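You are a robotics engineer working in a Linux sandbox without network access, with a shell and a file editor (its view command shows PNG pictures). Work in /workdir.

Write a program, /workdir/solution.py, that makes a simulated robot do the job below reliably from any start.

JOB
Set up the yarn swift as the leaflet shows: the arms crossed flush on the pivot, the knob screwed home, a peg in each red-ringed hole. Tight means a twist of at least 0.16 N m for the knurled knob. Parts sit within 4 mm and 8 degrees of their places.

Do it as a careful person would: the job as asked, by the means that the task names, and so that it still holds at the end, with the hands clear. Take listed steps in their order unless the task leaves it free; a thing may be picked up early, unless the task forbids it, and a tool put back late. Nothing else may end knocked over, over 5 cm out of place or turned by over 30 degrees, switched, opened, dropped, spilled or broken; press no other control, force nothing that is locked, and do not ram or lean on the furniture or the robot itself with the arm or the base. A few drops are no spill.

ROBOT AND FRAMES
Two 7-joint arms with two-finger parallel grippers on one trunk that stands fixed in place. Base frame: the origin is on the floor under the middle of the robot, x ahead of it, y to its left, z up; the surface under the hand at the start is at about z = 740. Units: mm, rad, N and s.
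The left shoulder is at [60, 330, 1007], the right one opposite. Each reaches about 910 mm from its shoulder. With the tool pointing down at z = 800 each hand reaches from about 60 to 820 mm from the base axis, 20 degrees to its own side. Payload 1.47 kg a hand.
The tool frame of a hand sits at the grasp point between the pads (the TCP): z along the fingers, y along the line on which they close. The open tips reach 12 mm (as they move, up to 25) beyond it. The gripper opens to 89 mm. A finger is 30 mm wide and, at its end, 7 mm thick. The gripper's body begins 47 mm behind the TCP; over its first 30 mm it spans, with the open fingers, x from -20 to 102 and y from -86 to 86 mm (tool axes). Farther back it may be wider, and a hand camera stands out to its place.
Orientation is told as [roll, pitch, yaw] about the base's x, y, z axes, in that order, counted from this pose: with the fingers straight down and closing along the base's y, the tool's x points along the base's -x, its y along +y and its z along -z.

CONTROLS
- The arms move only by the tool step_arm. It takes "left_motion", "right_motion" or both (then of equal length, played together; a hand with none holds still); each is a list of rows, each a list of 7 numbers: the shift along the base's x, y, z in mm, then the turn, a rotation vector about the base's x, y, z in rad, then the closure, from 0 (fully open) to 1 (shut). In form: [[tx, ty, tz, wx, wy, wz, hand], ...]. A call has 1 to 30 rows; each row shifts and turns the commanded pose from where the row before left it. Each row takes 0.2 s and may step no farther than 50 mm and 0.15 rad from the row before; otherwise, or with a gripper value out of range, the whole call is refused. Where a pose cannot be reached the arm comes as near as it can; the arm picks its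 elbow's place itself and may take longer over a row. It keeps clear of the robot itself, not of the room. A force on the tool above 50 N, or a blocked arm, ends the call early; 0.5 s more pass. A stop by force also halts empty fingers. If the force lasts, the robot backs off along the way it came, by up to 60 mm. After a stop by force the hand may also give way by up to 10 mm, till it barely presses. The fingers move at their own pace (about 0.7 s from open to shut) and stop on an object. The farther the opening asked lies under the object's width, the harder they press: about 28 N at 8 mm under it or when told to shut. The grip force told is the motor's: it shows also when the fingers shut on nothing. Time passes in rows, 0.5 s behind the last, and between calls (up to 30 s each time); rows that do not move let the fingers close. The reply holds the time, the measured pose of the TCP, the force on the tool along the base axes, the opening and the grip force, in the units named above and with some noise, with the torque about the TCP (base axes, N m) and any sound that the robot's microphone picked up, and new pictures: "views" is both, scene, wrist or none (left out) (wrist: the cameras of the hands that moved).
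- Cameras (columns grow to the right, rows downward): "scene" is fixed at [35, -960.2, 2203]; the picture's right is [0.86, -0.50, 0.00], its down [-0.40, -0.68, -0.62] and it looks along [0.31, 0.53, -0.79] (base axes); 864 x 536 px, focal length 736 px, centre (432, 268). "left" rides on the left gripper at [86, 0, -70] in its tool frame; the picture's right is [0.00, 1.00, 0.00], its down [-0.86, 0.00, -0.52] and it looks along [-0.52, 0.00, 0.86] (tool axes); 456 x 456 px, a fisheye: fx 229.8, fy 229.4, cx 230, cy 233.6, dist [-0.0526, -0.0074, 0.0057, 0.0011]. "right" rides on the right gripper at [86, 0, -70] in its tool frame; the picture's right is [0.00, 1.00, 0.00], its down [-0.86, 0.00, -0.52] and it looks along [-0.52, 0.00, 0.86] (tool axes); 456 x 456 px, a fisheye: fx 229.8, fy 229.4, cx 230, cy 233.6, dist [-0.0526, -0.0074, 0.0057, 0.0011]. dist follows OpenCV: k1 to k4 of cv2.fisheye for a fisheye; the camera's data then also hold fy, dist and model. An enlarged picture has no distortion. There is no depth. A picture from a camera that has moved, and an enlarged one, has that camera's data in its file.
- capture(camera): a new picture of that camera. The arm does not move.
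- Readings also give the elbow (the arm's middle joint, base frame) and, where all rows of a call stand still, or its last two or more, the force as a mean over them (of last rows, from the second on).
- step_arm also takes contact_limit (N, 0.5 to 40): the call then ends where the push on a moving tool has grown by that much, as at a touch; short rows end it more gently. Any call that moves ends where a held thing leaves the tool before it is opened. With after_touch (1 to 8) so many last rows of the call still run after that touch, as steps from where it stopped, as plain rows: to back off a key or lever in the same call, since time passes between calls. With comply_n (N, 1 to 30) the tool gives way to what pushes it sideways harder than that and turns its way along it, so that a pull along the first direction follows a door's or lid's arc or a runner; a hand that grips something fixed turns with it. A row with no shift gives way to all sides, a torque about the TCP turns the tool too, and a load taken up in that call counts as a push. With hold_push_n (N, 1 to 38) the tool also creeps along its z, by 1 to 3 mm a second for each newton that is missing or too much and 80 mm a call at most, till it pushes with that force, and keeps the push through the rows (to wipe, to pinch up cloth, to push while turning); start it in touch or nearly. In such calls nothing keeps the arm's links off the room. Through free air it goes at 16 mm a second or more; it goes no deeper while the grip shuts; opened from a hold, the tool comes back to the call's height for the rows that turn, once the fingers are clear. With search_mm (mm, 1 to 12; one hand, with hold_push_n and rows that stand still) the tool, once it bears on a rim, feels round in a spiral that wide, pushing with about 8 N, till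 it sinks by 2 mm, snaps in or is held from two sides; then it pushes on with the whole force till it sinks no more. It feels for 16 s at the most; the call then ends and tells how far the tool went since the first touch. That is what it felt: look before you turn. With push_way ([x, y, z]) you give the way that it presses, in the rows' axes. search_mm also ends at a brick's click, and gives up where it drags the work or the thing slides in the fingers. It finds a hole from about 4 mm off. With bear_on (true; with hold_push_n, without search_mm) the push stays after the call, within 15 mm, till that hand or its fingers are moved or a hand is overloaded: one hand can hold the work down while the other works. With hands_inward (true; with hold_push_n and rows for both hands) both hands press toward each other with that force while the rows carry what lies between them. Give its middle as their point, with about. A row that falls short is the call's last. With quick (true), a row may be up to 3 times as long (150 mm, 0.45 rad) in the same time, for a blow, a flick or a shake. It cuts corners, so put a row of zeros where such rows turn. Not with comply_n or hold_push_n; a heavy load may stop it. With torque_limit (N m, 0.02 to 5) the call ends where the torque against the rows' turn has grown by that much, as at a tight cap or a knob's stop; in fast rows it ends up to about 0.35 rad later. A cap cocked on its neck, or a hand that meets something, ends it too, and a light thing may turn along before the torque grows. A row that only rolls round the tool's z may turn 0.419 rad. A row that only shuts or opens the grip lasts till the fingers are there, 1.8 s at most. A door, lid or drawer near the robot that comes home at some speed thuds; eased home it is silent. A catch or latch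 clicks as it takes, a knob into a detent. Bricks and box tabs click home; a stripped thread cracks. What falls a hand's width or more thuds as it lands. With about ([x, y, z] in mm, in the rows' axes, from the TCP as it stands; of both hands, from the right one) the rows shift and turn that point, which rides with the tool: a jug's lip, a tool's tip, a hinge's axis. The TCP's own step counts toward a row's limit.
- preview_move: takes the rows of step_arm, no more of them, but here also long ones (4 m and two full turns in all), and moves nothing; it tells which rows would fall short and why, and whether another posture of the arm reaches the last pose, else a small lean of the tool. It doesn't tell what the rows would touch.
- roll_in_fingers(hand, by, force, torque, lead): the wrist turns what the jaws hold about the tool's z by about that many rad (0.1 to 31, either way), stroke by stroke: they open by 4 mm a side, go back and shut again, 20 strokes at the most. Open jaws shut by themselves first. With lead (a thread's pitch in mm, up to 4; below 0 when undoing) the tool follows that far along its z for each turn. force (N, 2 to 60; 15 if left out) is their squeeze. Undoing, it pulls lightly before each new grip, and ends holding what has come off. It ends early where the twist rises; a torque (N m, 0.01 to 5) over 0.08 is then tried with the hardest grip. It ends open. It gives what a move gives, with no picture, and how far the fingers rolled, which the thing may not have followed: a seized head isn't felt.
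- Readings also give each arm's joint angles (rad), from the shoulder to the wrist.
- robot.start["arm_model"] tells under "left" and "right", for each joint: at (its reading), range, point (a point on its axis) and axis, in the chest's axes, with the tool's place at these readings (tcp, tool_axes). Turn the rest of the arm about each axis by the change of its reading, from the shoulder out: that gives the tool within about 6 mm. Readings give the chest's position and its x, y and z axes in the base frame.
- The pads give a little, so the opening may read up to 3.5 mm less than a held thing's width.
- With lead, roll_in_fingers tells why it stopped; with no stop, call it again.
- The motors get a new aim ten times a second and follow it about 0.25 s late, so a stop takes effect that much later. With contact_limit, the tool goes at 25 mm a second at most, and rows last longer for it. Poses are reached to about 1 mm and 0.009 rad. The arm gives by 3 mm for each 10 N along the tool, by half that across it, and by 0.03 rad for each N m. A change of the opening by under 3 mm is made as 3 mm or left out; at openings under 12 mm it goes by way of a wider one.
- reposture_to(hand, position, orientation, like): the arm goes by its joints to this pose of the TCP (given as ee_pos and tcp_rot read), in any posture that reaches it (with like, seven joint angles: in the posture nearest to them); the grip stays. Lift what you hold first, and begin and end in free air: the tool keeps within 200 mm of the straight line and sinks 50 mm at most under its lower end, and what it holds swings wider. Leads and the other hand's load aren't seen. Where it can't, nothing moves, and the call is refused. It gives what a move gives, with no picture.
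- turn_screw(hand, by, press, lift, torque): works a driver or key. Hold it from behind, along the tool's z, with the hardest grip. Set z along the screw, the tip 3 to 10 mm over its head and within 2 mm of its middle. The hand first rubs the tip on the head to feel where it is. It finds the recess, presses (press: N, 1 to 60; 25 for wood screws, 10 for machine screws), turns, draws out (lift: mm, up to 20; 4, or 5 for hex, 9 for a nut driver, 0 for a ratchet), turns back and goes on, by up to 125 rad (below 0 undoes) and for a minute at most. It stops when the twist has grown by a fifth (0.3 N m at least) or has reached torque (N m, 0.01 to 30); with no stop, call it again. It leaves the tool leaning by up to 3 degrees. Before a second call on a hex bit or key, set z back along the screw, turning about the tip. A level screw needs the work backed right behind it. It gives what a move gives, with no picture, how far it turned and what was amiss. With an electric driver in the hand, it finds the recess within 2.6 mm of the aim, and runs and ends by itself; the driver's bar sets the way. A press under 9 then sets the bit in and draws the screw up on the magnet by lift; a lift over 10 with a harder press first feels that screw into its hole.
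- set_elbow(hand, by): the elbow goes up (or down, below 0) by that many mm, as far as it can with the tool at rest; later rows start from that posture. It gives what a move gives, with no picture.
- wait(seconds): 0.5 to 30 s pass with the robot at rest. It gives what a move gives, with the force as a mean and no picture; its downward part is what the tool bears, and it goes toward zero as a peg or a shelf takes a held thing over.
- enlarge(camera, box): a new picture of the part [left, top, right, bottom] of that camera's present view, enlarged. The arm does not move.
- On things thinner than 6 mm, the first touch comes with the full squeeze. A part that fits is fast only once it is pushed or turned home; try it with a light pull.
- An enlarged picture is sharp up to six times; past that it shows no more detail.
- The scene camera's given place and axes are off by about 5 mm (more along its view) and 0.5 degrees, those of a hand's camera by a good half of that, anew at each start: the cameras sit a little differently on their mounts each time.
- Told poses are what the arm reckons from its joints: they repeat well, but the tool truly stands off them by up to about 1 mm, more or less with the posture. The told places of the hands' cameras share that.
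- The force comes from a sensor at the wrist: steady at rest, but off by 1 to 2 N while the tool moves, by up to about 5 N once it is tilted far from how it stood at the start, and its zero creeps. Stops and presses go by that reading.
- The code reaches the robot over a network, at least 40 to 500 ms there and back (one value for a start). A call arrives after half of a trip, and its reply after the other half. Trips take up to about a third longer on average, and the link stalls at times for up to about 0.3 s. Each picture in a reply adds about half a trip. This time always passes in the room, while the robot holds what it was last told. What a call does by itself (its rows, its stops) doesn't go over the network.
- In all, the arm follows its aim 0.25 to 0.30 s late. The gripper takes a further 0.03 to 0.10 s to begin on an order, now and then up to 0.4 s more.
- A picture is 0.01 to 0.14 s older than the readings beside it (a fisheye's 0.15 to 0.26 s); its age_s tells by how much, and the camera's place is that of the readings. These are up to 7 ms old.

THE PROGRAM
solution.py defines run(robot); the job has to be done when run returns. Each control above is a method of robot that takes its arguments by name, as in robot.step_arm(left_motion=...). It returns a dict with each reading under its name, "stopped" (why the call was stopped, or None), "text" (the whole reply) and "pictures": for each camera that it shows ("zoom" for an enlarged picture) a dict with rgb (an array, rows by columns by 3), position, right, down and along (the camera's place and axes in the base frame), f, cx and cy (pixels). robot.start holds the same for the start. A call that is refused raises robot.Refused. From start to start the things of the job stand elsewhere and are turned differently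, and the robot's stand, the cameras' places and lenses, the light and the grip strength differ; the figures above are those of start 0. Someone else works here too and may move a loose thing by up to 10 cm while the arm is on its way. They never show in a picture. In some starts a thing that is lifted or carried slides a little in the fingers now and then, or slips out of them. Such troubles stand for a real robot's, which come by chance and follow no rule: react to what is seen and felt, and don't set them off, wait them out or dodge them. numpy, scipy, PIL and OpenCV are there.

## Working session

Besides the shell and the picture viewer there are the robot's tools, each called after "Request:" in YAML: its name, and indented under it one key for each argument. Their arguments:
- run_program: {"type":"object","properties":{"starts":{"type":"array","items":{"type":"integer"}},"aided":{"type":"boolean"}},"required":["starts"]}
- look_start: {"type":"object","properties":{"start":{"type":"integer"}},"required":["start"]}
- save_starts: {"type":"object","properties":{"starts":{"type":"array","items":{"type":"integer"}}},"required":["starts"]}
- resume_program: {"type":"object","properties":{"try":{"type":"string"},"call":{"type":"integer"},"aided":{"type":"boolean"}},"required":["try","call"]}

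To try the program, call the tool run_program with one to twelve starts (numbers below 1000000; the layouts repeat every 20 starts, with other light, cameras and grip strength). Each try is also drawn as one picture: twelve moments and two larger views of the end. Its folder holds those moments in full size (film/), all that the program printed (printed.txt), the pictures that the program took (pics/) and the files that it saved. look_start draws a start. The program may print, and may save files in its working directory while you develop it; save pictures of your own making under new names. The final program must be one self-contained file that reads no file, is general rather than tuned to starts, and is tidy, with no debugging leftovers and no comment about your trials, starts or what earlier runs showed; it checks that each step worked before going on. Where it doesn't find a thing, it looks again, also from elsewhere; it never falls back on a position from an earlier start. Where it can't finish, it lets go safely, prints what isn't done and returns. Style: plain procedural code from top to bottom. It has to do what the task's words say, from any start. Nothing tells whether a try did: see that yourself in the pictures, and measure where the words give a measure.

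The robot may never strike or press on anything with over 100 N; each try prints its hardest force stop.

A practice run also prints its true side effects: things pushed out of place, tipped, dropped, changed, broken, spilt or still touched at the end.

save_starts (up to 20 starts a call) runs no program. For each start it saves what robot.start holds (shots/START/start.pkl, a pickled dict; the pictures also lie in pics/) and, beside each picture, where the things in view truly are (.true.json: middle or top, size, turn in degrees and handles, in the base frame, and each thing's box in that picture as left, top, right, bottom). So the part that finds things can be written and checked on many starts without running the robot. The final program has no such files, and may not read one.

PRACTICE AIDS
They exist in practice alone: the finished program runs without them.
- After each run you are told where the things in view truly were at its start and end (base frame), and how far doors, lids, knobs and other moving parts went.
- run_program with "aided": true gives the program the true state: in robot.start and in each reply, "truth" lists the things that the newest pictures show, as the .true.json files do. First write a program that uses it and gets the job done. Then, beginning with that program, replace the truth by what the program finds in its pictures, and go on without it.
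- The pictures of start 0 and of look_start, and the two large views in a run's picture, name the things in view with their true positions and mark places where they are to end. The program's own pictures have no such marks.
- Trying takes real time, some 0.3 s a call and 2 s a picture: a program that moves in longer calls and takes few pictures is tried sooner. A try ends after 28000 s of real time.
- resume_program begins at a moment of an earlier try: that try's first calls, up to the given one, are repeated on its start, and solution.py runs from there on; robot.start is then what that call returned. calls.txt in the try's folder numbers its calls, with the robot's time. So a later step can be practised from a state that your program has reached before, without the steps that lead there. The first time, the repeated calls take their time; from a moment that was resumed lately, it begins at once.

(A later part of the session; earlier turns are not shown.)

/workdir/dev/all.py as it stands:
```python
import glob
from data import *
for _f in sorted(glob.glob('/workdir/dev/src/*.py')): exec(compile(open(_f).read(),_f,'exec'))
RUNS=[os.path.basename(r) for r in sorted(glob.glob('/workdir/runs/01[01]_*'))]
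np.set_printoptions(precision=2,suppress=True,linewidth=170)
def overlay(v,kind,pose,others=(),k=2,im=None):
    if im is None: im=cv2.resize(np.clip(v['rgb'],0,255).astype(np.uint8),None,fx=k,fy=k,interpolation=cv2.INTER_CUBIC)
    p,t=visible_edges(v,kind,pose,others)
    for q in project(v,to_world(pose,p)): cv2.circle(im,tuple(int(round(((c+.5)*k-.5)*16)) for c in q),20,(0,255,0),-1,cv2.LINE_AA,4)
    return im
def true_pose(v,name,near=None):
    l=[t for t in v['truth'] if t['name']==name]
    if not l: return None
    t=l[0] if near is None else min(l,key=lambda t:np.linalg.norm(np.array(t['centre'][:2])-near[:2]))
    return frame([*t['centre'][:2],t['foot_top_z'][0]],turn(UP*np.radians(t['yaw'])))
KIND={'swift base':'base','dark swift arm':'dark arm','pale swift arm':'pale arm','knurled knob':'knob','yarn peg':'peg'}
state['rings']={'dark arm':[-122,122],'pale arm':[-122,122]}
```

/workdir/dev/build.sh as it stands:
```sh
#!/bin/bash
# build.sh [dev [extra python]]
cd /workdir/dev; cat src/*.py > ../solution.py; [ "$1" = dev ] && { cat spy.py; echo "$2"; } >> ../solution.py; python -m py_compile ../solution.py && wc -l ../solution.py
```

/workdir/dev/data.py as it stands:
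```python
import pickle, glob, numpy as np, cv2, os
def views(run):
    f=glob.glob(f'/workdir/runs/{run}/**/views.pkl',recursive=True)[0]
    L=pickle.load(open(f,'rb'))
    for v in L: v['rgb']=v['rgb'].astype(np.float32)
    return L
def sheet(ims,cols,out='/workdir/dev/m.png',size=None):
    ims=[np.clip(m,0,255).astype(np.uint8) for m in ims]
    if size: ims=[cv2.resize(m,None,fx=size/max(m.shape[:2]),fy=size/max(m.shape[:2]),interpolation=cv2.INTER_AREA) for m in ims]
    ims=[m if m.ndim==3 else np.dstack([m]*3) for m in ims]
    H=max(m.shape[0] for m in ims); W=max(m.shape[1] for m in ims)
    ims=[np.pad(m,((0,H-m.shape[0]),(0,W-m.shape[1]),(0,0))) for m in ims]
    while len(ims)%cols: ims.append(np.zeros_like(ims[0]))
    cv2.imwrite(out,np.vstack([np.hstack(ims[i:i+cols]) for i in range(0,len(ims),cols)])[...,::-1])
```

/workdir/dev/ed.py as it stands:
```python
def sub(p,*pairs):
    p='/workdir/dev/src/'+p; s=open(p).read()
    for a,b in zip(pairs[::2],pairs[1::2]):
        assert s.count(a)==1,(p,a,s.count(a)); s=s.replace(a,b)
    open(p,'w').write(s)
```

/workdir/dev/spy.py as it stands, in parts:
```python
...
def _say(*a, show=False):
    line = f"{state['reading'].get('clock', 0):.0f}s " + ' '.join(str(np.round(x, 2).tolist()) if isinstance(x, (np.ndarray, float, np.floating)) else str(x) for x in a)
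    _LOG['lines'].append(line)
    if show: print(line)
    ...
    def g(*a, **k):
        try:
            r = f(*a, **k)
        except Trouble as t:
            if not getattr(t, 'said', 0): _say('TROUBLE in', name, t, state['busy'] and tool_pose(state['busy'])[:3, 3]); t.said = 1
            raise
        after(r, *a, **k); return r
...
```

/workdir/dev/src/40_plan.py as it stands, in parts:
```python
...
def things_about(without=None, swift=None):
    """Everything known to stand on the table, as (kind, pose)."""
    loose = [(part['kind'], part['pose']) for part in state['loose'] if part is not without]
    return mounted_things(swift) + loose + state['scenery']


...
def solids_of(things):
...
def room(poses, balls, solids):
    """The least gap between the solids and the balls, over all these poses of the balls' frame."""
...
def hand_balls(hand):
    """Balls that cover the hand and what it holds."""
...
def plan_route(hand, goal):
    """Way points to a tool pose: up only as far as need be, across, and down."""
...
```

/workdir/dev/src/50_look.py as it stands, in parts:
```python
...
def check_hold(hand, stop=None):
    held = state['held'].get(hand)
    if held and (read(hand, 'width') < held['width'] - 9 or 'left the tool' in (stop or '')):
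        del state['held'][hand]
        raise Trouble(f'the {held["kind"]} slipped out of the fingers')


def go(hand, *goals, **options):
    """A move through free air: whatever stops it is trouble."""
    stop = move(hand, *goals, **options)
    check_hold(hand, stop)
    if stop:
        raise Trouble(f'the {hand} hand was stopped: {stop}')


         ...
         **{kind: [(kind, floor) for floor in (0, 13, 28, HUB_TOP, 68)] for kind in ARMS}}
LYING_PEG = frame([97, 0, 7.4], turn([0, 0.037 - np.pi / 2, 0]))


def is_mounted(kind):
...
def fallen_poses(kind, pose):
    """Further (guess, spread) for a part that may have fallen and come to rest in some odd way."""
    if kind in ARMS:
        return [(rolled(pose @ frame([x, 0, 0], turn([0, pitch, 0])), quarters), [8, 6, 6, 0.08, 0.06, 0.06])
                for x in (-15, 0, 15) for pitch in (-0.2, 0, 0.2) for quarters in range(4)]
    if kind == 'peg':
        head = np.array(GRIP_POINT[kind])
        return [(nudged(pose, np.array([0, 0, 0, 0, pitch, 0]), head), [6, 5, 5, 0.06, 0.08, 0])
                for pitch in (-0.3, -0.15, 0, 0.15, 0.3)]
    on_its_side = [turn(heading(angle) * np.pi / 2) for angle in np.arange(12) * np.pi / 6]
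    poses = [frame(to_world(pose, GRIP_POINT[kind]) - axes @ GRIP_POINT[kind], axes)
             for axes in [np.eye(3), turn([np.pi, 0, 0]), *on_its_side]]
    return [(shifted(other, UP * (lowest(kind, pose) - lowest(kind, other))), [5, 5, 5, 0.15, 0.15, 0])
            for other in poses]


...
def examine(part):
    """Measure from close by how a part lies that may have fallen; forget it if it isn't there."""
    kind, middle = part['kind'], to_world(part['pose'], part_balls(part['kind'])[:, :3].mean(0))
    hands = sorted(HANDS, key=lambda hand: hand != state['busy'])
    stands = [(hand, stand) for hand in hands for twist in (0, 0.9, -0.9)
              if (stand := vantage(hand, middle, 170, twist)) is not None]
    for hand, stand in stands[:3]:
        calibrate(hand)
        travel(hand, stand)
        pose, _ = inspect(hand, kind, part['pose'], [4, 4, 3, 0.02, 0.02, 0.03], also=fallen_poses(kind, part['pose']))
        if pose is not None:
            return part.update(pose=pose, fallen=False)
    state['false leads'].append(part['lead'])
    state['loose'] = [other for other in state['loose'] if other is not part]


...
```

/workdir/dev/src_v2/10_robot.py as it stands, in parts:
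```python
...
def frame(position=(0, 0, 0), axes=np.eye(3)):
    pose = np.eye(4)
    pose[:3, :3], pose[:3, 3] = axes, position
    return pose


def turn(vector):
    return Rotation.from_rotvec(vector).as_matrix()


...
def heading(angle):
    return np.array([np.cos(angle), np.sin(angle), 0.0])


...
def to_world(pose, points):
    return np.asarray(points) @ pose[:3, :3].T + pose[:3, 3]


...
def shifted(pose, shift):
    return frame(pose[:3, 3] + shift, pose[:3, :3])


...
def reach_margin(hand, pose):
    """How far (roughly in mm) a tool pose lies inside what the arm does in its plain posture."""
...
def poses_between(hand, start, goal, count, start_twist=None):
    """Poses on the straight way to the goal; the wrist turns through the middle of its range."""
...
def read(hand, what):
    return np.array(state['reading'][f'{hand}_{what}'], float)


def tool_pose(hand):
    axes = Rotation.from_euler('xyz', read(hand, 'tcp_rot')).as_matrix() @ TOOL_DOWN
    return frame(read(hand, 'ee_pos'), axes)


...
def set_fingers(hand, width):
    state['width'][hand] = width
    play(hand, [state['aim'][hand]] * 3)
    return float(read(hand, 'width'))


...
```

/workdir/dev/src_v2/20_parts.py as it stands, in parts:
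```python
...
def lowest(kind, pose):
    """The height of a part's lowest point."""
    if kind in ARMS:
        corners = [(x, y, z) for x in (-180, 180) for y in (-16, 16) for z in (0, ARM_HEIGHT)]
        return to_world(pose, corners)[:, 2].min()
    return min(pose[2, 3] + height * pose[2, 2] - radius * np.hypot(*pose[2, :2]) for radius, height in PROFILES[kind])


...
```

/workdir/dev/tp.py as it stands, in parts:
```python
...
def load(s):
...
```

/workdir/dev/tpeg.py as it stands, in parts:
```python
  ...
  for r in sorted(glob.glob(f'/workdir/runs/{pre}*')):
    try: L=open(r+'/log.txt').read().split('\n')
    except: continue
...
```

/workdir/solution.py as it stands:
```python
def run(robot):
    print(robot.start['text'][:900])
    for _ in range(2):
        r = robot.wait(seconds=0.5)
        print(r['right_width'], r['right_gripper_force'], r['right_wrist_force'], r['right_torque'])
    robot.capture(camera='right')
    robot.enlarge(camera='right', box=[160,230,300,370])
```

```bash
cd /workdir/dev; ./build.sh >/dev/null; grep -H "examined knob" ../runs/0[34]*/log.txt | sed 's/..\/runs\///; s/\/log.txt//' | cut -c1-130; cat > tk.py <<'EOF'
from all import *
import pickle,sys
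def guesses(pose):
    middle=to_world(pose,GRIP_POINT['knob'])
    att=[(turn([f,0,0]),[5,5,4,.05,.05,0]) for f in (0,np.pi)]+[(turn(UP*a)@turn([0,np.pi/2,0]),[4,5,5,.15,.03,0]) for a in np.arange(16)*np.pi/8]
    out=[]
    for ax,sp in att:
        p=frame(middle-ax@GRIP_POINT['knob'],ax); out.append((shifted(p,UP*(lowest('knob',pose)-lowest('knob',p))),sp))
    return out
ims=[]
for run in sorted(glob.glob('/workdir/runs/0[34]*')):
    if not os.path.exists(run+'/log.pkl') or 'examined knob' not in open(run+'/log.txt').read(): continue
    G=pickle.load(open(run+'/log.pkl','rb')); n=0
    for i,f in enumerate(G['fits']):
        if f['kind']=='knob' and list(f['spread'])==[4,4,3,0.02,0.02,0.03] and i+1<len(G['fits']) and G['fits'][i+1]['spread'][0]==5:
            n+=1
            if n>2: break
            v=dict(f['view']); v['rgb']=v['rgb'].astype(np.float32); state['rings']=f['rings']
            res=sorted([fit(v,'knob',g,s,f['pivot'],f['others']) for g,s in guesses(f['guess'])],key=lambda r:-r[1])
            p=res[0][0]; other=[r for r in res if r[0][:3,2]@p[:3,2]<0.9]
            old=max(G['fits'][i:i+15],key=lambda g:g['share'])
            print(len(ims),os.path.basename(run),i,'new',round(res[0][1],2),p[:3,2],to_world(p,[0,0,12]),'next',round(other[0][1],2),'old',round(old['share'],2),old['pose'][:3,2])
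            ims.append(overlay(v,'knob',p,f['others']))
sheet(ims,6,size=300)
EOF
python tk.py
```

```text
033_start1004:221s examined knob True [487.4, -207.27, 753.66] up [0.0, 0.0, 1.0]
033_start1004:270s examined knob True [487.06, -207.03, 753.86] up [0.01, 0.02, 1.0]
033_start1004:318s examined knob True [487.31, -208.01, 753.6] up [0.01, 0.0, 1.0]
033_start1004:368s examined knob True [486.94, -207.81, 753.3] up [0.0, 0.0, 1.0]
033_start1004:417s examined knob True [487.1, -207.4, 753.53] up [0.01, 0.01, 1.0]
033_start1013:239s examined knob True [416.86, -200.68, 740.1] up [-0.01, 0.0, 1.0]
033_start1017:313s examined knob True [589.1, -151.82, 739.84] up [-0.01, -0.0, 1.0]
033_start1035:237s examined knob True [730.83, -133.51, 740.02] up [0.0, 0.0, 1.0]
033_start1054:271s examined knob True [780.39, -393.14, 739.88] up [-0.0, 0.0, 1.0]
033_start1054:338s examined knob True [780.24, -393.16, 740.12] up [-0.0, 0.0, 1.0]
033_start1054:407s examined knob True [780.36, -393.0, 739.83] up [-0.0, -0.0, 1.0]
033_start1054:479s examined knob True [781.11, -358.47, 740.03] up [-0.0, -0.0, 1.0]
033_start1054:544s examined knob True [780.93, -358.14, 739.79] up [-0.0, 0.01, 1.0]
033_start1054:611s examined knob True [780.86, -358.19, 739.86] up [-0.0, -0.0, 1.0]
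033_start1057:245s examined knob True [588.82, -152.26, 739.9] up [-0.01, -0.0, 1.0]
033_start1057:407s examined knob True [529.49, -72.22, 740.74] up [-0.01, -0.01, 1.0]
033_start1058:252s examined knob True [508.57, -253.57, 739.82] up [-0.0, -0.0, 1.0]
033_start1058:309s examined knob True [519.65, -167.36, 740.41] up [-0.0, -0.01, 1.0]
033_start1063:333s examined knob True [582.93, -84.99, 740.19] up [-0.01, -0.0, 1.0]
033_start1085:324s examined knob True [375.87, -97.97, 740.02] up [0.01, 0.02, 1.0]
037_start101:235s examined knob True [710.87, -271.21, 739.96] up [0.0, -0.01, 1.0]
037_start104:277s examined knob True [561.68, -321.45, 739.9] up [-0.0, 0.01, 1.0]
037_start105:246s examined knob True [375.9, -98.4, 739.2] up [-0.01, 0.01, 1.0]
037_start107:243s examined knob True [697.68, -280.96, 739.72] up [-0.0, -0.0, 1.0]
037_start110:218s examined knob True [750.18, -189.8, 740.56] up [0.0, -0.01, 1.0]
037_start114:266s examined knob True [780.42, -393.57, 740.18] up [0.0, -0.01, 1.0]
040_start113:243s examined knob True [417.48, -200.0, 739.92] up [0.0, 0.0, 1.0]
040_start113:299s examined knob True [488.52, -254.37, 740.29] up [0.0, -0.01, 1.0]
040_start117:198s examined knob True [552.77, -57.21, 739.92] up [0.0, -0.0, 1.0]
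040_start117:274s examined knob True [537.84, -68.8, 739.62] up [0.0, -0.01, 1.0]
040_start134:246s examined knob True [756.49, -279.26, 749.31] up [-0.09, -0.76, 0.65]
040_start137:273s examined knob True [555.97, -55.58, 739.95] up [-0.0, -0.01, 1.0]
041_start200:265s examined knob True [685.69, -312.15, 739.72] up [-0.0, 0.01, 1.0]
041_start202:219s examined knob True [684.58, -279.6, 740.07] up [-0.0, 0.0, 1.0]
041_start202:285s examined knob True [686.35, -273.11, 759.69] up [0.39, -0.78, -0.49]
041_start202:343s examined knob True [683.83, -274.09, 760.62] up [-0.13, -0.8, -0.58]
041_start202:404s examined knob True [683.99, -273.98, 760.5] up [-0.13, -0.81, -0.58]
041_start202:549s examined knob True [686.29, -273.06, 760.67] up [0.39, -0.78, -0.49]
041_start208:227s examined knob True [572.95, -52.34, 740.49] up [-0.0, 0.0, 1.0]
0 033_start1004 16 new 0.83 [-0. -0.  1.] [ 487.34 -207.3   765.63] next 0.39 old 0.83 [-0. -0.  1.]
1 033_start1004 31 new 0.52 [0.06 0.08 1.  ] [ 484.13 -210.    756.31] next 0.36 old 0.87 [-0.01 -0.02  1.  ]
2 033_start1013 52 new 0.78 [ 0.01 -0.    1.  ] [ 416.92 -200.7   752.1 ] next 0.47 old 0.78 [ 0.01 -0.    1.  ]
3 033_start1017 90 new 0.84 [ 0.01 -0.    1.  ] [ 589.15 -151.81  751.83] next 0.49 old 0.84 [0.01 0.   1.  ]
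4 033_start1035 89 new 0.94 [-0. -0.  1.] [ 730.8  -133.54  752.02] next 0.43 old 0.94 [-0. -0.  1.]
5 033_start1054 55 new 0.78 [ 0. -0.  1.] [ 780.43 -393.18  751.87] next 0.47 old 0.78 [ 0. -0.  1.]
6 033_start1054 73 new 0.77 [ 0. -0.  1.] [ 780.28 -393.16  752.12] next 0.45 old 0.77 [ 0. -0.  1.]
7 033_start1057 89 new 0.82 [0.01 0.   1.  ] [ 588.9  -152.22  751.89] next 0.46 old 0.82 [0.01 0.   1.  ]
8 033_start1057 124 new 0.82 [0.01 0.01 1.  ] [529.56 -72.16 752.74] next 0.47 old 0.82 [0.01 0.01 1.  ]
9 033_start1058 16 new 0.88 [0. 0. 1.] [ 508.61 -253.54  751.81] next 0.5 old 0.88 [0. 0. 1.]
10 033_start1058 33 new 0.87 [0.   0.01 1.  ] [ 519.65 -167.3   752.41] next 0.51 old 0.87 [0.   0.01 1.  ]
11 033_start1063 131 new 0.83 [0.01 0.   1.  ] [582.99 -84.97 752.2 ] next 0.45 old 0.84 [0.01 0.   1.  ]
12 033_start1085 90 new 0.81 [-0.01 -0.02  1.  ] [375.78 -98.14 751.99] next 0.47 old 0.82 [-0.01 -0.02  1.  ]
13 037_start101 52 new 0.8 [-0.    0.01  1.  ] [ 710.82 -271.08  751.94] next 0.48 old 0.8 [-0.    0.01  1.  ]
14 037_start104 52 new 0.93 [ 0.   -0.01  1.  ] [ 561.73 -321.56  751.89] next 0.44 old 0.93 [ 0.   -0.01  1.  ]
15 037_start105 91 new 0.81 [ 0.01 -0.01  1.  ] [375.97 -98.47 751.2 ] next 0.46 old 0.81 [ 0.01 -0.01  1.  ]
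16 037_start107 93 new 0.86 [0. 0. 1.] [ 697.68 -280.95  751.72] next 0.46 old 0.86 [0. 0. 1.]
17 037_start110 52 new 0.86 [-0.    0.01  1.  ] [ 750.14 -189.73  752.56] next 0.48 old 0.86 [-0.    0.01  1.  ]
18 037_start114 18 new 0.77 [-0.    0.01  1.  ] [ 780.37 -393.48  752.18] next 0.44 old 0.77 [-0.    0.01  1.  ]
19 040_start113 90 new 0.81 [-0. -0.  1.] [ 417.43 -200.04  751.92] next 0.47 old 0.81 [-0. -0.  1.]
20 040_start113 107 new 0.85 [0.   0.01 1.  ] [ 488.51 -254.3   752.28] next 0.46 old 0.85 [-0.    0.01  1.  ]
21 040_start117 17 new 0.82 [-0.  0.  1.] [552.78 -57.21 751.92] next 0.47 old 0.82 [-0.  0.  1.]
22 040_start117 34 new 0.83 [-0.    0.02  1.  ] [537.79 -68.67 751.6 ] next 0.46 old 0.84 [-0.    0.01  1.  ]
23 040_start134 16 new 0.45 [ 0.17 -0.04  0.98] [ 759.01 -269.72  753.7 ] next 0.37 old 0.5 [ 0.09 -0.01  1.  ]
24 040_start134 32 new 0.5 [0.1  0.12 0.99] [ 759.67 -269.33  757.57] next 0.35 old 0.77 [0.23 0.73 0.65]
25 040_start137 93 new 0.81 [0.   0.01 1.  ] [555.98 -55.5  751.94] next 0.42 old 0.81 [0.   0.01 1.  ]
26 041_start200 16 new 0.82 [ 0.   -0.01  1.  ] [ 685.73 -312.21  751.72] next 0.5 old 0.82 [ 0.   -0.01  1.  ]
27 041_start202 16 new 0.85 [ 0. -0.  1.] [ 684.6  -279.62  752.07] next 0.51 old 0.85 [ 0. -0.  1.]
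28 041_start202 33 new 0.46 [0.15 0.05 0.99] [ 680.51 -263.77  757.8 ] next 0.41 old 0.59 [-0.59  0.64 -0.49]
29 041_start208 16 new 0.85 [ 0. -0.  1.] [572.96 -52.36 752.5 ] next 0.48 old 0.85 [ 0. -0.  1.]
```

View /workdir/dev/m.png

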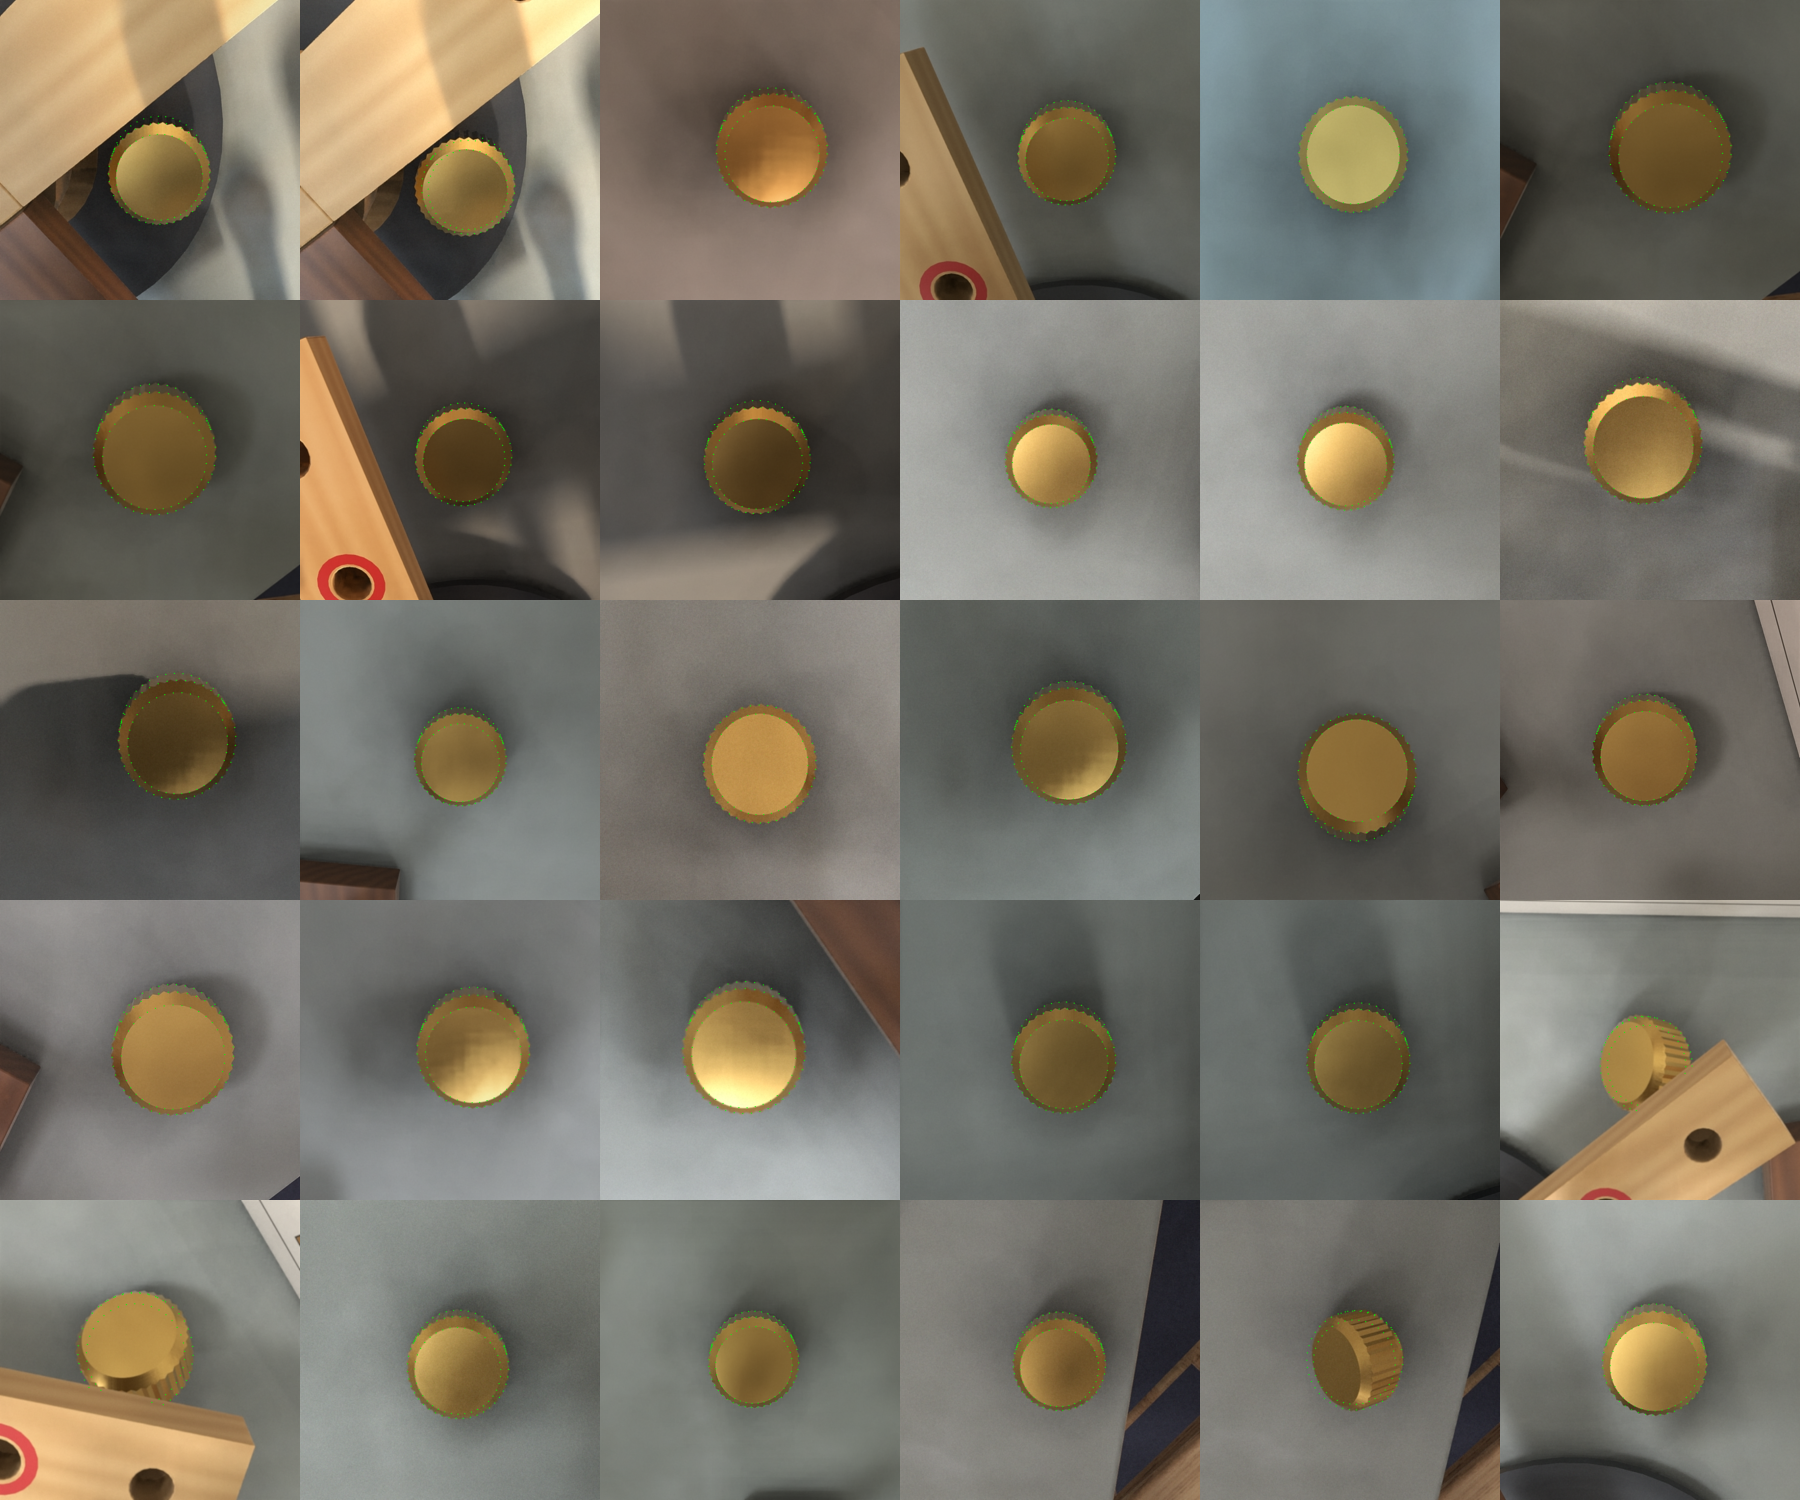

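```bash
cd /workdir/dev; python - <<'EOF'
from ed import sub
sub('50_look.py',
"""    on_its_side = [turn(heading(angle) * np.pi / 2) for angle in np.arange(12) * np.pi / 6]
    poses = [frame(to_world(pose, GRIP_POINT[kind]) - axes @ GRIP_POINT[kind], axes)
             for axes in [np.eye(3), turn([np.pi, 0, 0]), *on_its_side]]
    return [(shifted(other, UP * (lowest(kind, pose) - lowest(kind, other))), [5, 5, 5, 0.15, 0.15, 0])
            for other in poses]
""",
"""    guesses = []
    for tilt in KNOB_RESTS:
        for angle in np.arange(12) * np.pi / 6 if 0 < tilt < np.pi else [0]:
            axes = turn(UP * angle) @ turn([0, tilt, 0])
            other = frame(to_world(pose, GRIP_POINT[kind]) - axes @ GRIP_POINT[kind], axes)
            guesses.append((shifted(other, UP * (lowest(kind, pose) - lowest(kind, other))), [5, 5, 6, 0.12, 0.08, 0]))
    return guesses
""",
"""LYING_PEG = frame([97, 0, 7.4], turn([0, 0.037 - np.pi / 2, 0]))
""",
"""LYING_PEG = frame([97, 0, 7.4], turn([0, 0.037 - np.pi / 2, 0]))
KNOB_RESTS = (0, 0.87, np.pi / 2, np.pi)    # its tilt on the boss, the lower chamfer, the knurl and the crown
""")
EOF
sed -i 's/for g,s in guesses(f\[.guess.\])/for g,s in fallen_poses("knob",f["guess"])/; s/if n>2: break/if n>6: break/' tk.py
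sed -i 's/^            v=dict(f\[.view.\]); v/            if max(g["share"] for g in G["fits"][i:i+2])>0.7: continue\n&/' tk.py; python tk.py
```

```text
0 033_start1004 46 new 0.5 [-0.1   0.1   0.99] [ 481.93 -211.71  750.16] next 0.48 old 0.5 [-0.11  0.1   0.99]
1 033_start1004 62 new 0.5 [ 0.48 -0.04  0.87] [ 485.42 -207.79  765.36] next 0.5 old 0.49 [-0.09  0.15  0.98]
2 033_start1004 78 new 0.5 [-0.03 -0.15  0.99] [ 480.75 -208.1   750.49] next 0.48 old 0.49 [-0.14  0.03  0.99]
3 040_start134 16 new 0.8 [0.23 0.73 0.65] [ 758.78 -270.53  756.05] next 0.52 old 0.5 [ 0.09 -0.01  1.  ]
4 040_start134 32 new 0.78 [0.24 0.73 0.65] [ 759.29 -270.52  757.3 ] next 0.51 old 0.77 [0.23 0.73 0.65]
5 041_start202 33 new 0.84 [-0.14  0.76  0.64] [ 680.05 -264.99  756.49] next 0.5 old 0.59 [-0.59  0.64 -0.49]
6 041_start202 51 new 0.86 [-0.14  0.76  0.64] [ 679.87 -265.1   757.15] next 0.53 old 0.59 [-0.37  0.72 -0.58]
7 041_start202 69 new 0.85 [-0.14  0.75  0.64] [ 679.99 -264.92  756.76] next 0.52 old 0.6 [-0.37  0.72 -0.58]
8 041_start202 87 new 0.85 [-0.14  0.76  0.64] [ 679.98 -264.92  757.5 ] next 0.49 old 0.6 [-0.59  0.64 -0.49]
```

```bash
cd /workdir/dev; python - <<'EOF'
import glob,re
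for f in sorted(glob.glob('/workdir/runs/0*/log.txt')):
    run=f.split('/')[3]
    if run[:3] not in ('017','019','027','037','040','041'): continue
    last=None
    for l in open(f):
        m=re.match(r'(\d+)s pick True (\w+ ?\w*) (left|right)',l)
        if m: last=(int(m[1]),m[2])
        m=re.match(r'(\d+)s TROUBLE in (\w+) the (.*) slipped out of the fingers (.*)',l)
        if m: print(run,m[3],'at',m[1],'picked',last,m[4])
EOF
```

```text
019_start25 dark arm at 116 picked (113, 'dark arm') [563.6, 102.1, 863.0]
019_start30 pale arm at 216 picked (214, 'pale arm') [528.8, 323.4, 847.7]
019_start38 pale arm at 147 picked (113, 'dark arm') [602.7, 232.6, 814.2]
019_start38 peg at 481 picked (480, 'peg') [601.0, -294.3, 895.0]
027_start55 dark arm at 114 picked None [572.9, 138.8, 811.3]
027_start58 dark arm at 119 picked None [577.0, 131.8, 815.1]
027_start59 dark arm at 106 picked None [589.0, 133.7, 803.5]
037_start101 pale arm at 130 picked (97, 'dark arm') [656.9, 293.5, 811.5]
037_start104 pale arm at 168 picked (121, 'dark arm') [519.5, 215.0, 812.2]
037_start105 dark arm at 99 picked None [487.4, 292.6, 811.0]
037_start107 dark arm at 108 picked (107, 'dark arm') [550.3, 38.4, 833.4]
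037_start107 peg at 481 picked (479, 'peg') [579.6, -132.8, 927.5]
037_start110 pale arm at 120 picked (118, 'pale arm') [575.4, 205.9, 856.2]
040_start113 dark arm at 106 picked None [510.3, 140.0, 812.1]
040_start117 knob at 213 picked (212, 'knob') [536.5, -79.4, 819.1]
040_start134 knob at 193 picked (190, 'knob') [762.9, -268.5, 861.4]
041_start202 knob at 232 picked (231, 'knob') [664.8, -256.0, 800.2]
```

```bash
cd /workdir/dev; cat drops.py; sed -n 1,60p mock.py | cut -c1-220; wc -l mock.py
```

```text
# drops.py start:kind:nth:when ... -> python snippet for build.sh that lets go of a part on purpose (dev tests only)
import sys,pickle
D={}
for a in sys.argv[1:]:
    s,k,n,w=a.split(':'); D[tuple(pickle.load(open(f'/workdir/shots/{s}/start.pkl','rb'))['left_ee_pos'])]=({'d':'dark arm','p':'pale arm','k':'knob','g':'peg'}[k],int(n),w)
print(f'_DROPS={D}')
print('''
_travel, _N = travel, [0]
def travel(hand, goal):
    held = state['held'].get(hand); spec = _DROPS.get(tuple(state['robot'].start['left_ee_pos']))
    if held and spec and held['kind'] == spec[0] and not held.get('seen'):
        held['seen'] = 1; _N[0] += 1
        if _N[0] == spec[1]:
            state['aim'][hand] = tool_pose(hand)
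            if spec[2] == 'look': _travel(hand, goal)
            elif spec[2] == 'side':
                a = state['aim'][hand]; ax = a[:3, 0] if spec[0] in ARMS else a[:3, 1]
                c = [frame(a[:3, 3] + UP * 20, turn(ax * w * 1.15) @ a[:3, :3]) for w in (1, -1)]
                go(hand, max(c, key=lambda p: min(reach_margin(hand, p), 30) + room([p], gripper_balls(50), solids_of(things_about()) + [(False, frame(UP * (TABLE - 50)), np.array([3000, 3000, 50]))])))
            else:
                way = plan_route(hand, goal); go(hand, way[0], poses_between(hand, way[0], way[-2], 10, wrist_twist(hand))[int(spec[2]) - 1])
            set_fingers(hand, 60); _say('DROPPED', spec, tool_pose(hand)[:3, 3]); set_fingers(hand, 0); check_hold(hand)
    _travel(hand, goal)
''')
# logic test: kinematic mock robot, find/fit answered from the truth. usage: mock.py MODE first last [-v]
import sys,pickle,json,time,io,contextlib,traceback
import all as A
from all import *
G=A.__dict__
class Refused(Exception): pass
class Mock:
    Refused=Refused
    def __init__(s,seed,mode):
        s.rng=np.random.default_rng(seed); L=seed%20; s.start=pickle.load(open(f'/workdir/shots/{L}/start.pkl','rb')); s.mode=mode
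        T={}
        for f in glob.glob(f'/workdir/shots/{L}/pics/*.true.json'):
            J=json.load(open(f)); J=J if isinstance(J,list) else J['things']
            for t in J: T[(t['name'],tuple(t['centre']))]=t
        P=lambda t:frame([*t['centre'][:2],t['foot_top_z'][0]],turn(UP*np.radians(t['yaw'])))
        s.parts=[dict(kind=KIND[k[0]],pose=P(t),on=False) for k,t in T.items() if k[0] in KIND]
        s.base=[p for p in s.parts if p['kind']=='base'][0]; s.base['on']=True
        s.leaf=[frame([*t['centre'][:2],TABLE],turn(UP*np.radians(t['yaw']+90)))@frame([-96.5,0,0]) for k,t in T.items() if k[0]=='leaflet']
        H=[p['pose'][:3,3] for p in s.parts if p['kind']=='peg']; s.holes=[frame(h,turn(UP*bearing(H[0]-H[-1]))) for h in H]
        connect(s); s.pose={h:tool_pose(h) for h in HANDS}; s.w={h:88.9 for h in HANDS}; s.held={}; s.screw=0; s.tq=0; s.clock=0; s.notes=[]; s.j7={h:wrist_twist(h) for h in HANDS}
        s.grips=0; s.event=int(s.rng.integers(1,3 if '-a' in sys.argv else 8)); s.since=0; s.delay=s.rng.integers(1,9); s.done=False
    def note(s,t):
        if any(f.name=='spin_cross' for f in traceback.extract_stack()) and t[:3]=='HIT' and 'arm' in t: return
        if t[:3] in('HIT','RAM','REF','REL','rea'): t+=' in '+'/'.join([f.name for f in traceback.extract_stack() if 'src/' in f.filename and f.name not in('run','persist','play','move','go')][-3:])
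        if t not in s.notes: s.notes.append(t)
    def reply(s,stop=None):
        r={'stopped':stop,'text':'','clock':s.clock}
        for h in HANDS:
            r.update({h+'_ee_pos':s.pose[h][:3,3].tolist(),h+'_tcp_rot':Rotation.from_matrix(s.pose[h][:3,:3]@TOOL_DOWN).as_euler('xyz').tolist(),h+'_width':s.w[h],h+'_wrist_force':[0,0,0],h+'_torque':[0,0,s.tq],h+'_grip
              h+'_joint angles':[0]*6+[s.j7[h]*(1 if h=='left' else -1)]})
        return r
    def pic(s,h): return dict(s.start['pictures'][h])
    def capture(s,camera): return {'pictures':{camera:s.pic(camera)}}
    def enlarge(s,camera,box):
        assert 0<=box[0]<box[2]<=456 and 0<=box[1]<box[3]<=456,box
        return {'pictures':{'zoom':s.pic(camera)}}
    def set_elbow(s,**k): return s.reply()
    def wait(s,seconds): s.clock+=seconds; return s.reply()
    def support(s,p):
        k,q=p['kind'],p['pose']; d=apart(q,s.base['pose'])
        if k in ARMS and d<2: return 790
        if k=='knob' and d<2 and q[2,2]>.99: return 816
        if k=='peg' and q[2,2]>.99:
            if any(apart(q,h)<2 for h in s.holes): return 747
            if any(o['on'] and o['kind'] in ARMS and min(np.linalg.norm(to_world(o['pose'],[x,0,0])[:2]-q[:2,3]) for x in (-122,122))<2 for o in s.parts): return 795
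        return 740
    def free(s,p,pose,gap=3):
        sol=solids_of([(o['kind'],o['pose']) for o in s.parts if o is not p]+[('leaflet',l) for l in s.leaf]+[('holder',h) for h in s.holes])
        return room([pose],part_balls(p['kind']),sol)>gap
    def fall(s,p):
        k=p['kind']; at=to_world(p['pose'],GRIP_POINT[k] if k not in ARMS else (0,0,0))
        for n in range(500):
            ax=turn(UP*(s.rng.uniform(0,7) if k not in ARMS else bearing(p['pose'][:3,0])+s.rng.normal()*.3))
            if k=='peg': ax=ax@LYING_PEG[:3,:3]
            if k in ARMS: ax=ax@turn([s.rng.integers(4)*np.pi/2,0,0])
            if k=='knob': ax=ax@turn([0,s.rng.choice([0,np.pi/2,np.pi]),0])
            q=frame(at+np.r_[s.rng.normal(size=2)*(30+n),0]-ax@(GRIP_POINT[k] if k not in ARMS else (0,0,0)),ax); q=shifted(q,UP*(TABLE-lowest(k,q)))
            if s.free(p,q): break
        p['pose']=q; s.note(f'fell {k} {to_world(q,GRIP_POINT[k])[:2].round()} up {q[2,2]:.0f}')
    def shove(s):
154 mock.py
```

```bash
cd /workdir/dev; python - <<'EOF'
from ed import sub
sub('50_look.py',
"""    for tilt in KNOB_RESTS:
        for angle in np.arange(12) * np.pi / 6 if 0 < tilt < np.pi else [0]:
            axes = turn(UP * angle) @ turn([0, tilt, 0])
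            other = frame(to_world(pose, GRIP_POINT[kind]) - axes @ GRIP_POINT[kind], axes)
            guesses.append((shifted(other, UP * (lowest(kind, pose) - lowest(kind, other))), [5, 5, 6, 0.12, 0.08, 0]))
    return guesses
""",
"""    for tilt, lift in itertools.product(KNOB_RESTS, (0, 12)):
        for angle in np.arange(12) * np.pi / 6 if 0 < tilt < np.pi else [0]:
            axes = turn(UP * angle) @ turn([0, tilt, 0])
            other = frame(to_world(pose, GRIP_POINT[kind]) - axes @ GRIP_POINT[kind], axes)
            other[2, 3] += lowest(kind, pose) + lift - lowest(kind, other)
            guesses.append((other, [5, 5, 5, 0.12, 0.08, 0]))
    return guesses
""",
"""    stands = [(hand, stand) for hand in hands for twist in (0, 0.9, -0.9)
""",
"""    stands = [(hand, stand) for hand in hands for twist in np.roll((0, 0.9, -0.9), len(state['false leads']))
""")
EOF
time python tk.py; sed -i 's/s.rng.choice(\[0,np.pi\/2,np.pi\])/s.rng.choice([0,.87,.87,np.pi\/2,np.pi])/' mock.py
cat > rdrops.py <<'EOF'
# rdrops.py kinds -> snippet for build.sh: lets go of the knob / a peg / an arm early in a carry, at a random tilt (dev tests only)
import sys
print('_KINDS=',repr(sys.argv[1]))
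print('''
_travel, _N, _R = travel, {}, []
def travel(hand, goal):
    held = state['held'].get(hand)
    if not _R:
        rng = np.random.default_rng(int(abs(sum(state['robot'].start['left_ee_pos']) + state['robot'].start['pictures']['left']['f']) * 1000)); _R.append(rng)
        _R.append({'knob': 1 * ('k' in _KINDS), 'peg': rng.integers(1, 5) * ('g' in _KINDS), ARMS[rng.integers(2)]: 1 * ('a' in _KINDS)})
    if held and not held.get('seen'):
        held['seen'] = 1; k = held['kind']; _N[k] = _N.get(k, 0) + 1; rng = _R[0]
        if _N[k] == _R[1].get(k):
            state['aim'][hand] = tool_pose(hand)
            way = plan_route(hand, goal); way = [state['aim'][hand]] + way
            fine = [p for a, b in zip(way, way[1:]) for p in poses_between(hand, a, b, 1 + int(np.linalg.norm(a[:3, 3] - b[:3, 3]) / 10))]
            n = min(rng.integers(1, 12), len(fine) - 1); go(hand, *fine[:n + 1], rest=0)
            a = state['aim'][hand]; sol = solids_of(things_about()) + [(False, frame(UP * (TABLE - 50)), np.array([3000, 3000, 50]))]
            for _ in range(20):
                p = frame(a[:3, 3], turn(heading(rng.uniform(0, 7)) * rng.uniform(0.15, 0.7 if k == 'knob' else 0.3)) @ a[:3, :3])
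                if reach_margin(hand, p) > 5 and room([p], hand_balls(hand), sol) > 3: go(hand, p); break
            set_fingers(hand, held['width'] + 12); _say('DROPPED', k, tool_pose(hand)[:3, 3]); set_fingers(hand, 0); check_hold(hand)
    _travel(hand, goal)
''')
EOF
export OMP_NUM_THREADS=1; (python mock.py drop 0 19 | cut -c1-260 | tail -12) & (python mock.py drop 20 39 | cut -c1-260| tail -12); wait; cat sum.sh
```

```text
0 033_start1004 46 new 0.88 [-0.01  0.01  1.  ] [ 487.2  -208.14  765.51] next 0.5 old 0.5 [-0.11  0.1   0.99]
1 033_start1004 62 new 0.89 [-0. -0.  1.] [ 486.93 -207.8   765.36] next 0.49 old 0.49 [-0.09  0.15  0.98]
2 033_start1004 78 new 0.89 [-0.01 -0.01  1.  ] [ 487.01 -207.49  765.6 ] next 0.48 old 0.49 [-0.14  0.03  0.99]
3 040_start134 16 new 0.8 [0.23 0.73 0.65] [ 758.78 -270.53  756.05] next 0.51 old 0.5 [ 0.09 -0.01  1.  ]
4 040_start134 32 new 0.78 [0.24 0.73 0.65] [ 759.29 -270.52  757.29] next 0.51 old 0.77 [0.23 0.73 0.65]
5 041_start202 33 new 0.84 [-0.14  0.76  0.64] [ 680.05 -264.99  756.49] next 0.6 old 0.59 [-0.59  0.64 -0.49]
6 041_start202 51 new 0.86 [-0.14  0.76  0.64] [ 679.89 -265.1   757.2 ] next 0.6 old 0.59 [-0.37  0.72 -0.58]
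7 041_start202 69 new 0.85 [-0.14  0.75  0.64] [ 679.99 -264.92  756.76] next 0.61 old 0.6 [-0.37  0.72 -0.58]
8 041_start202 87 new 0.85 [-0.14  0.76  0.64] [ 680.   -264.91  757.55] next 0.6 old 0.6 [-0.59  0.64 -0.49]
.21 FAIL 3 345s/6s ['fell knob [ 668. -112.] up 1'] Trouble: the knob slipped out of the fingers. Trouble: no hand can bring the knob to its place. Giving up: still in trouble after 6 attempts. Not done: 4 peg not in place, 1 knob not in place, the knob not ti
22 OK 9 536s/7s ['fell peg [ 389. -105.] up 0'] Trouble: the peg slipped out of the fingers. Trouble: no clear way for the hand.
..25 FAIL 7 635s/23s ['fell peg [ 478. -154.] up 0'] Trouble: the peg slipped out of the fingers. Trouble: no clear way for the hand. Trouble: no hand can bring the peg to its place. Giving up: still in trouble after 6 attempts. Not done: 1 peg not in place.
..........36 FAIL 3 472s/4s ['fell knob [ 739. -284.] up -1'] Trouble: the knob slipped out of the fingers. Trouble: the knob is not where it was seen. Giving up: still in trouble after 6 attempts. Not done: 4 peg not in place, 1 knob not in place, the knob no
..
....4 FAIL 7 2436s/79s ['fell peg [ 554. -282.] up 0', 'spin'] Trouble: the peg slipped out of the fingers. Trouble: the peg could not be picked up. Giving up: still in trouble after 6 attempts. Not done: 1 peg not in place.
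..............
#!/bin/bash
# sum.sh RUNPREFIX : one line per run: picks (+ in, x miss, w/W wiggle miss/in), troubles, calibration, least fit shares
for r in /workdir/runs/$1*; do echo -n "${r##*start}: "; awk '
$2=="pick"{ printf "|%s%s%s ", substr($4,1,2), ($4=="dark"||$4=="pale")?toupper(substr($6,1,1)):toupper(substr($5,1,1)), ($3=="True")?"":"?" }
$2=="lower"{ printf "%s", ($3=="True")?"+":"x" } $2=="wiggle"{ printf "%s", ($3=="True")?"W":"w" }
$2=="TROUBLE"{ printf " T(%s@%s)", $4, $1 } $2=="calibrate"&&($4!="base"||$5!="True"){ printf " c(%s %s %s)", substr($3,1,1), $4, ($5=="True"||$6=="True")?"ok":"no" }
$2=="twist"{ t=$3 } $2=="relayed"||$2=="spun"||$2=="handed"{ printf " %s", $2 } END{ print " tw", t }' $r/log.txt; done
real	0m34.703s
user	0m31.800s
sys	0m2.239s
```

```bash
cd /workdir/dev; ./build.sh dev "$(python rdrops.py akg)"
```

```text
1853 ../solution.py
```

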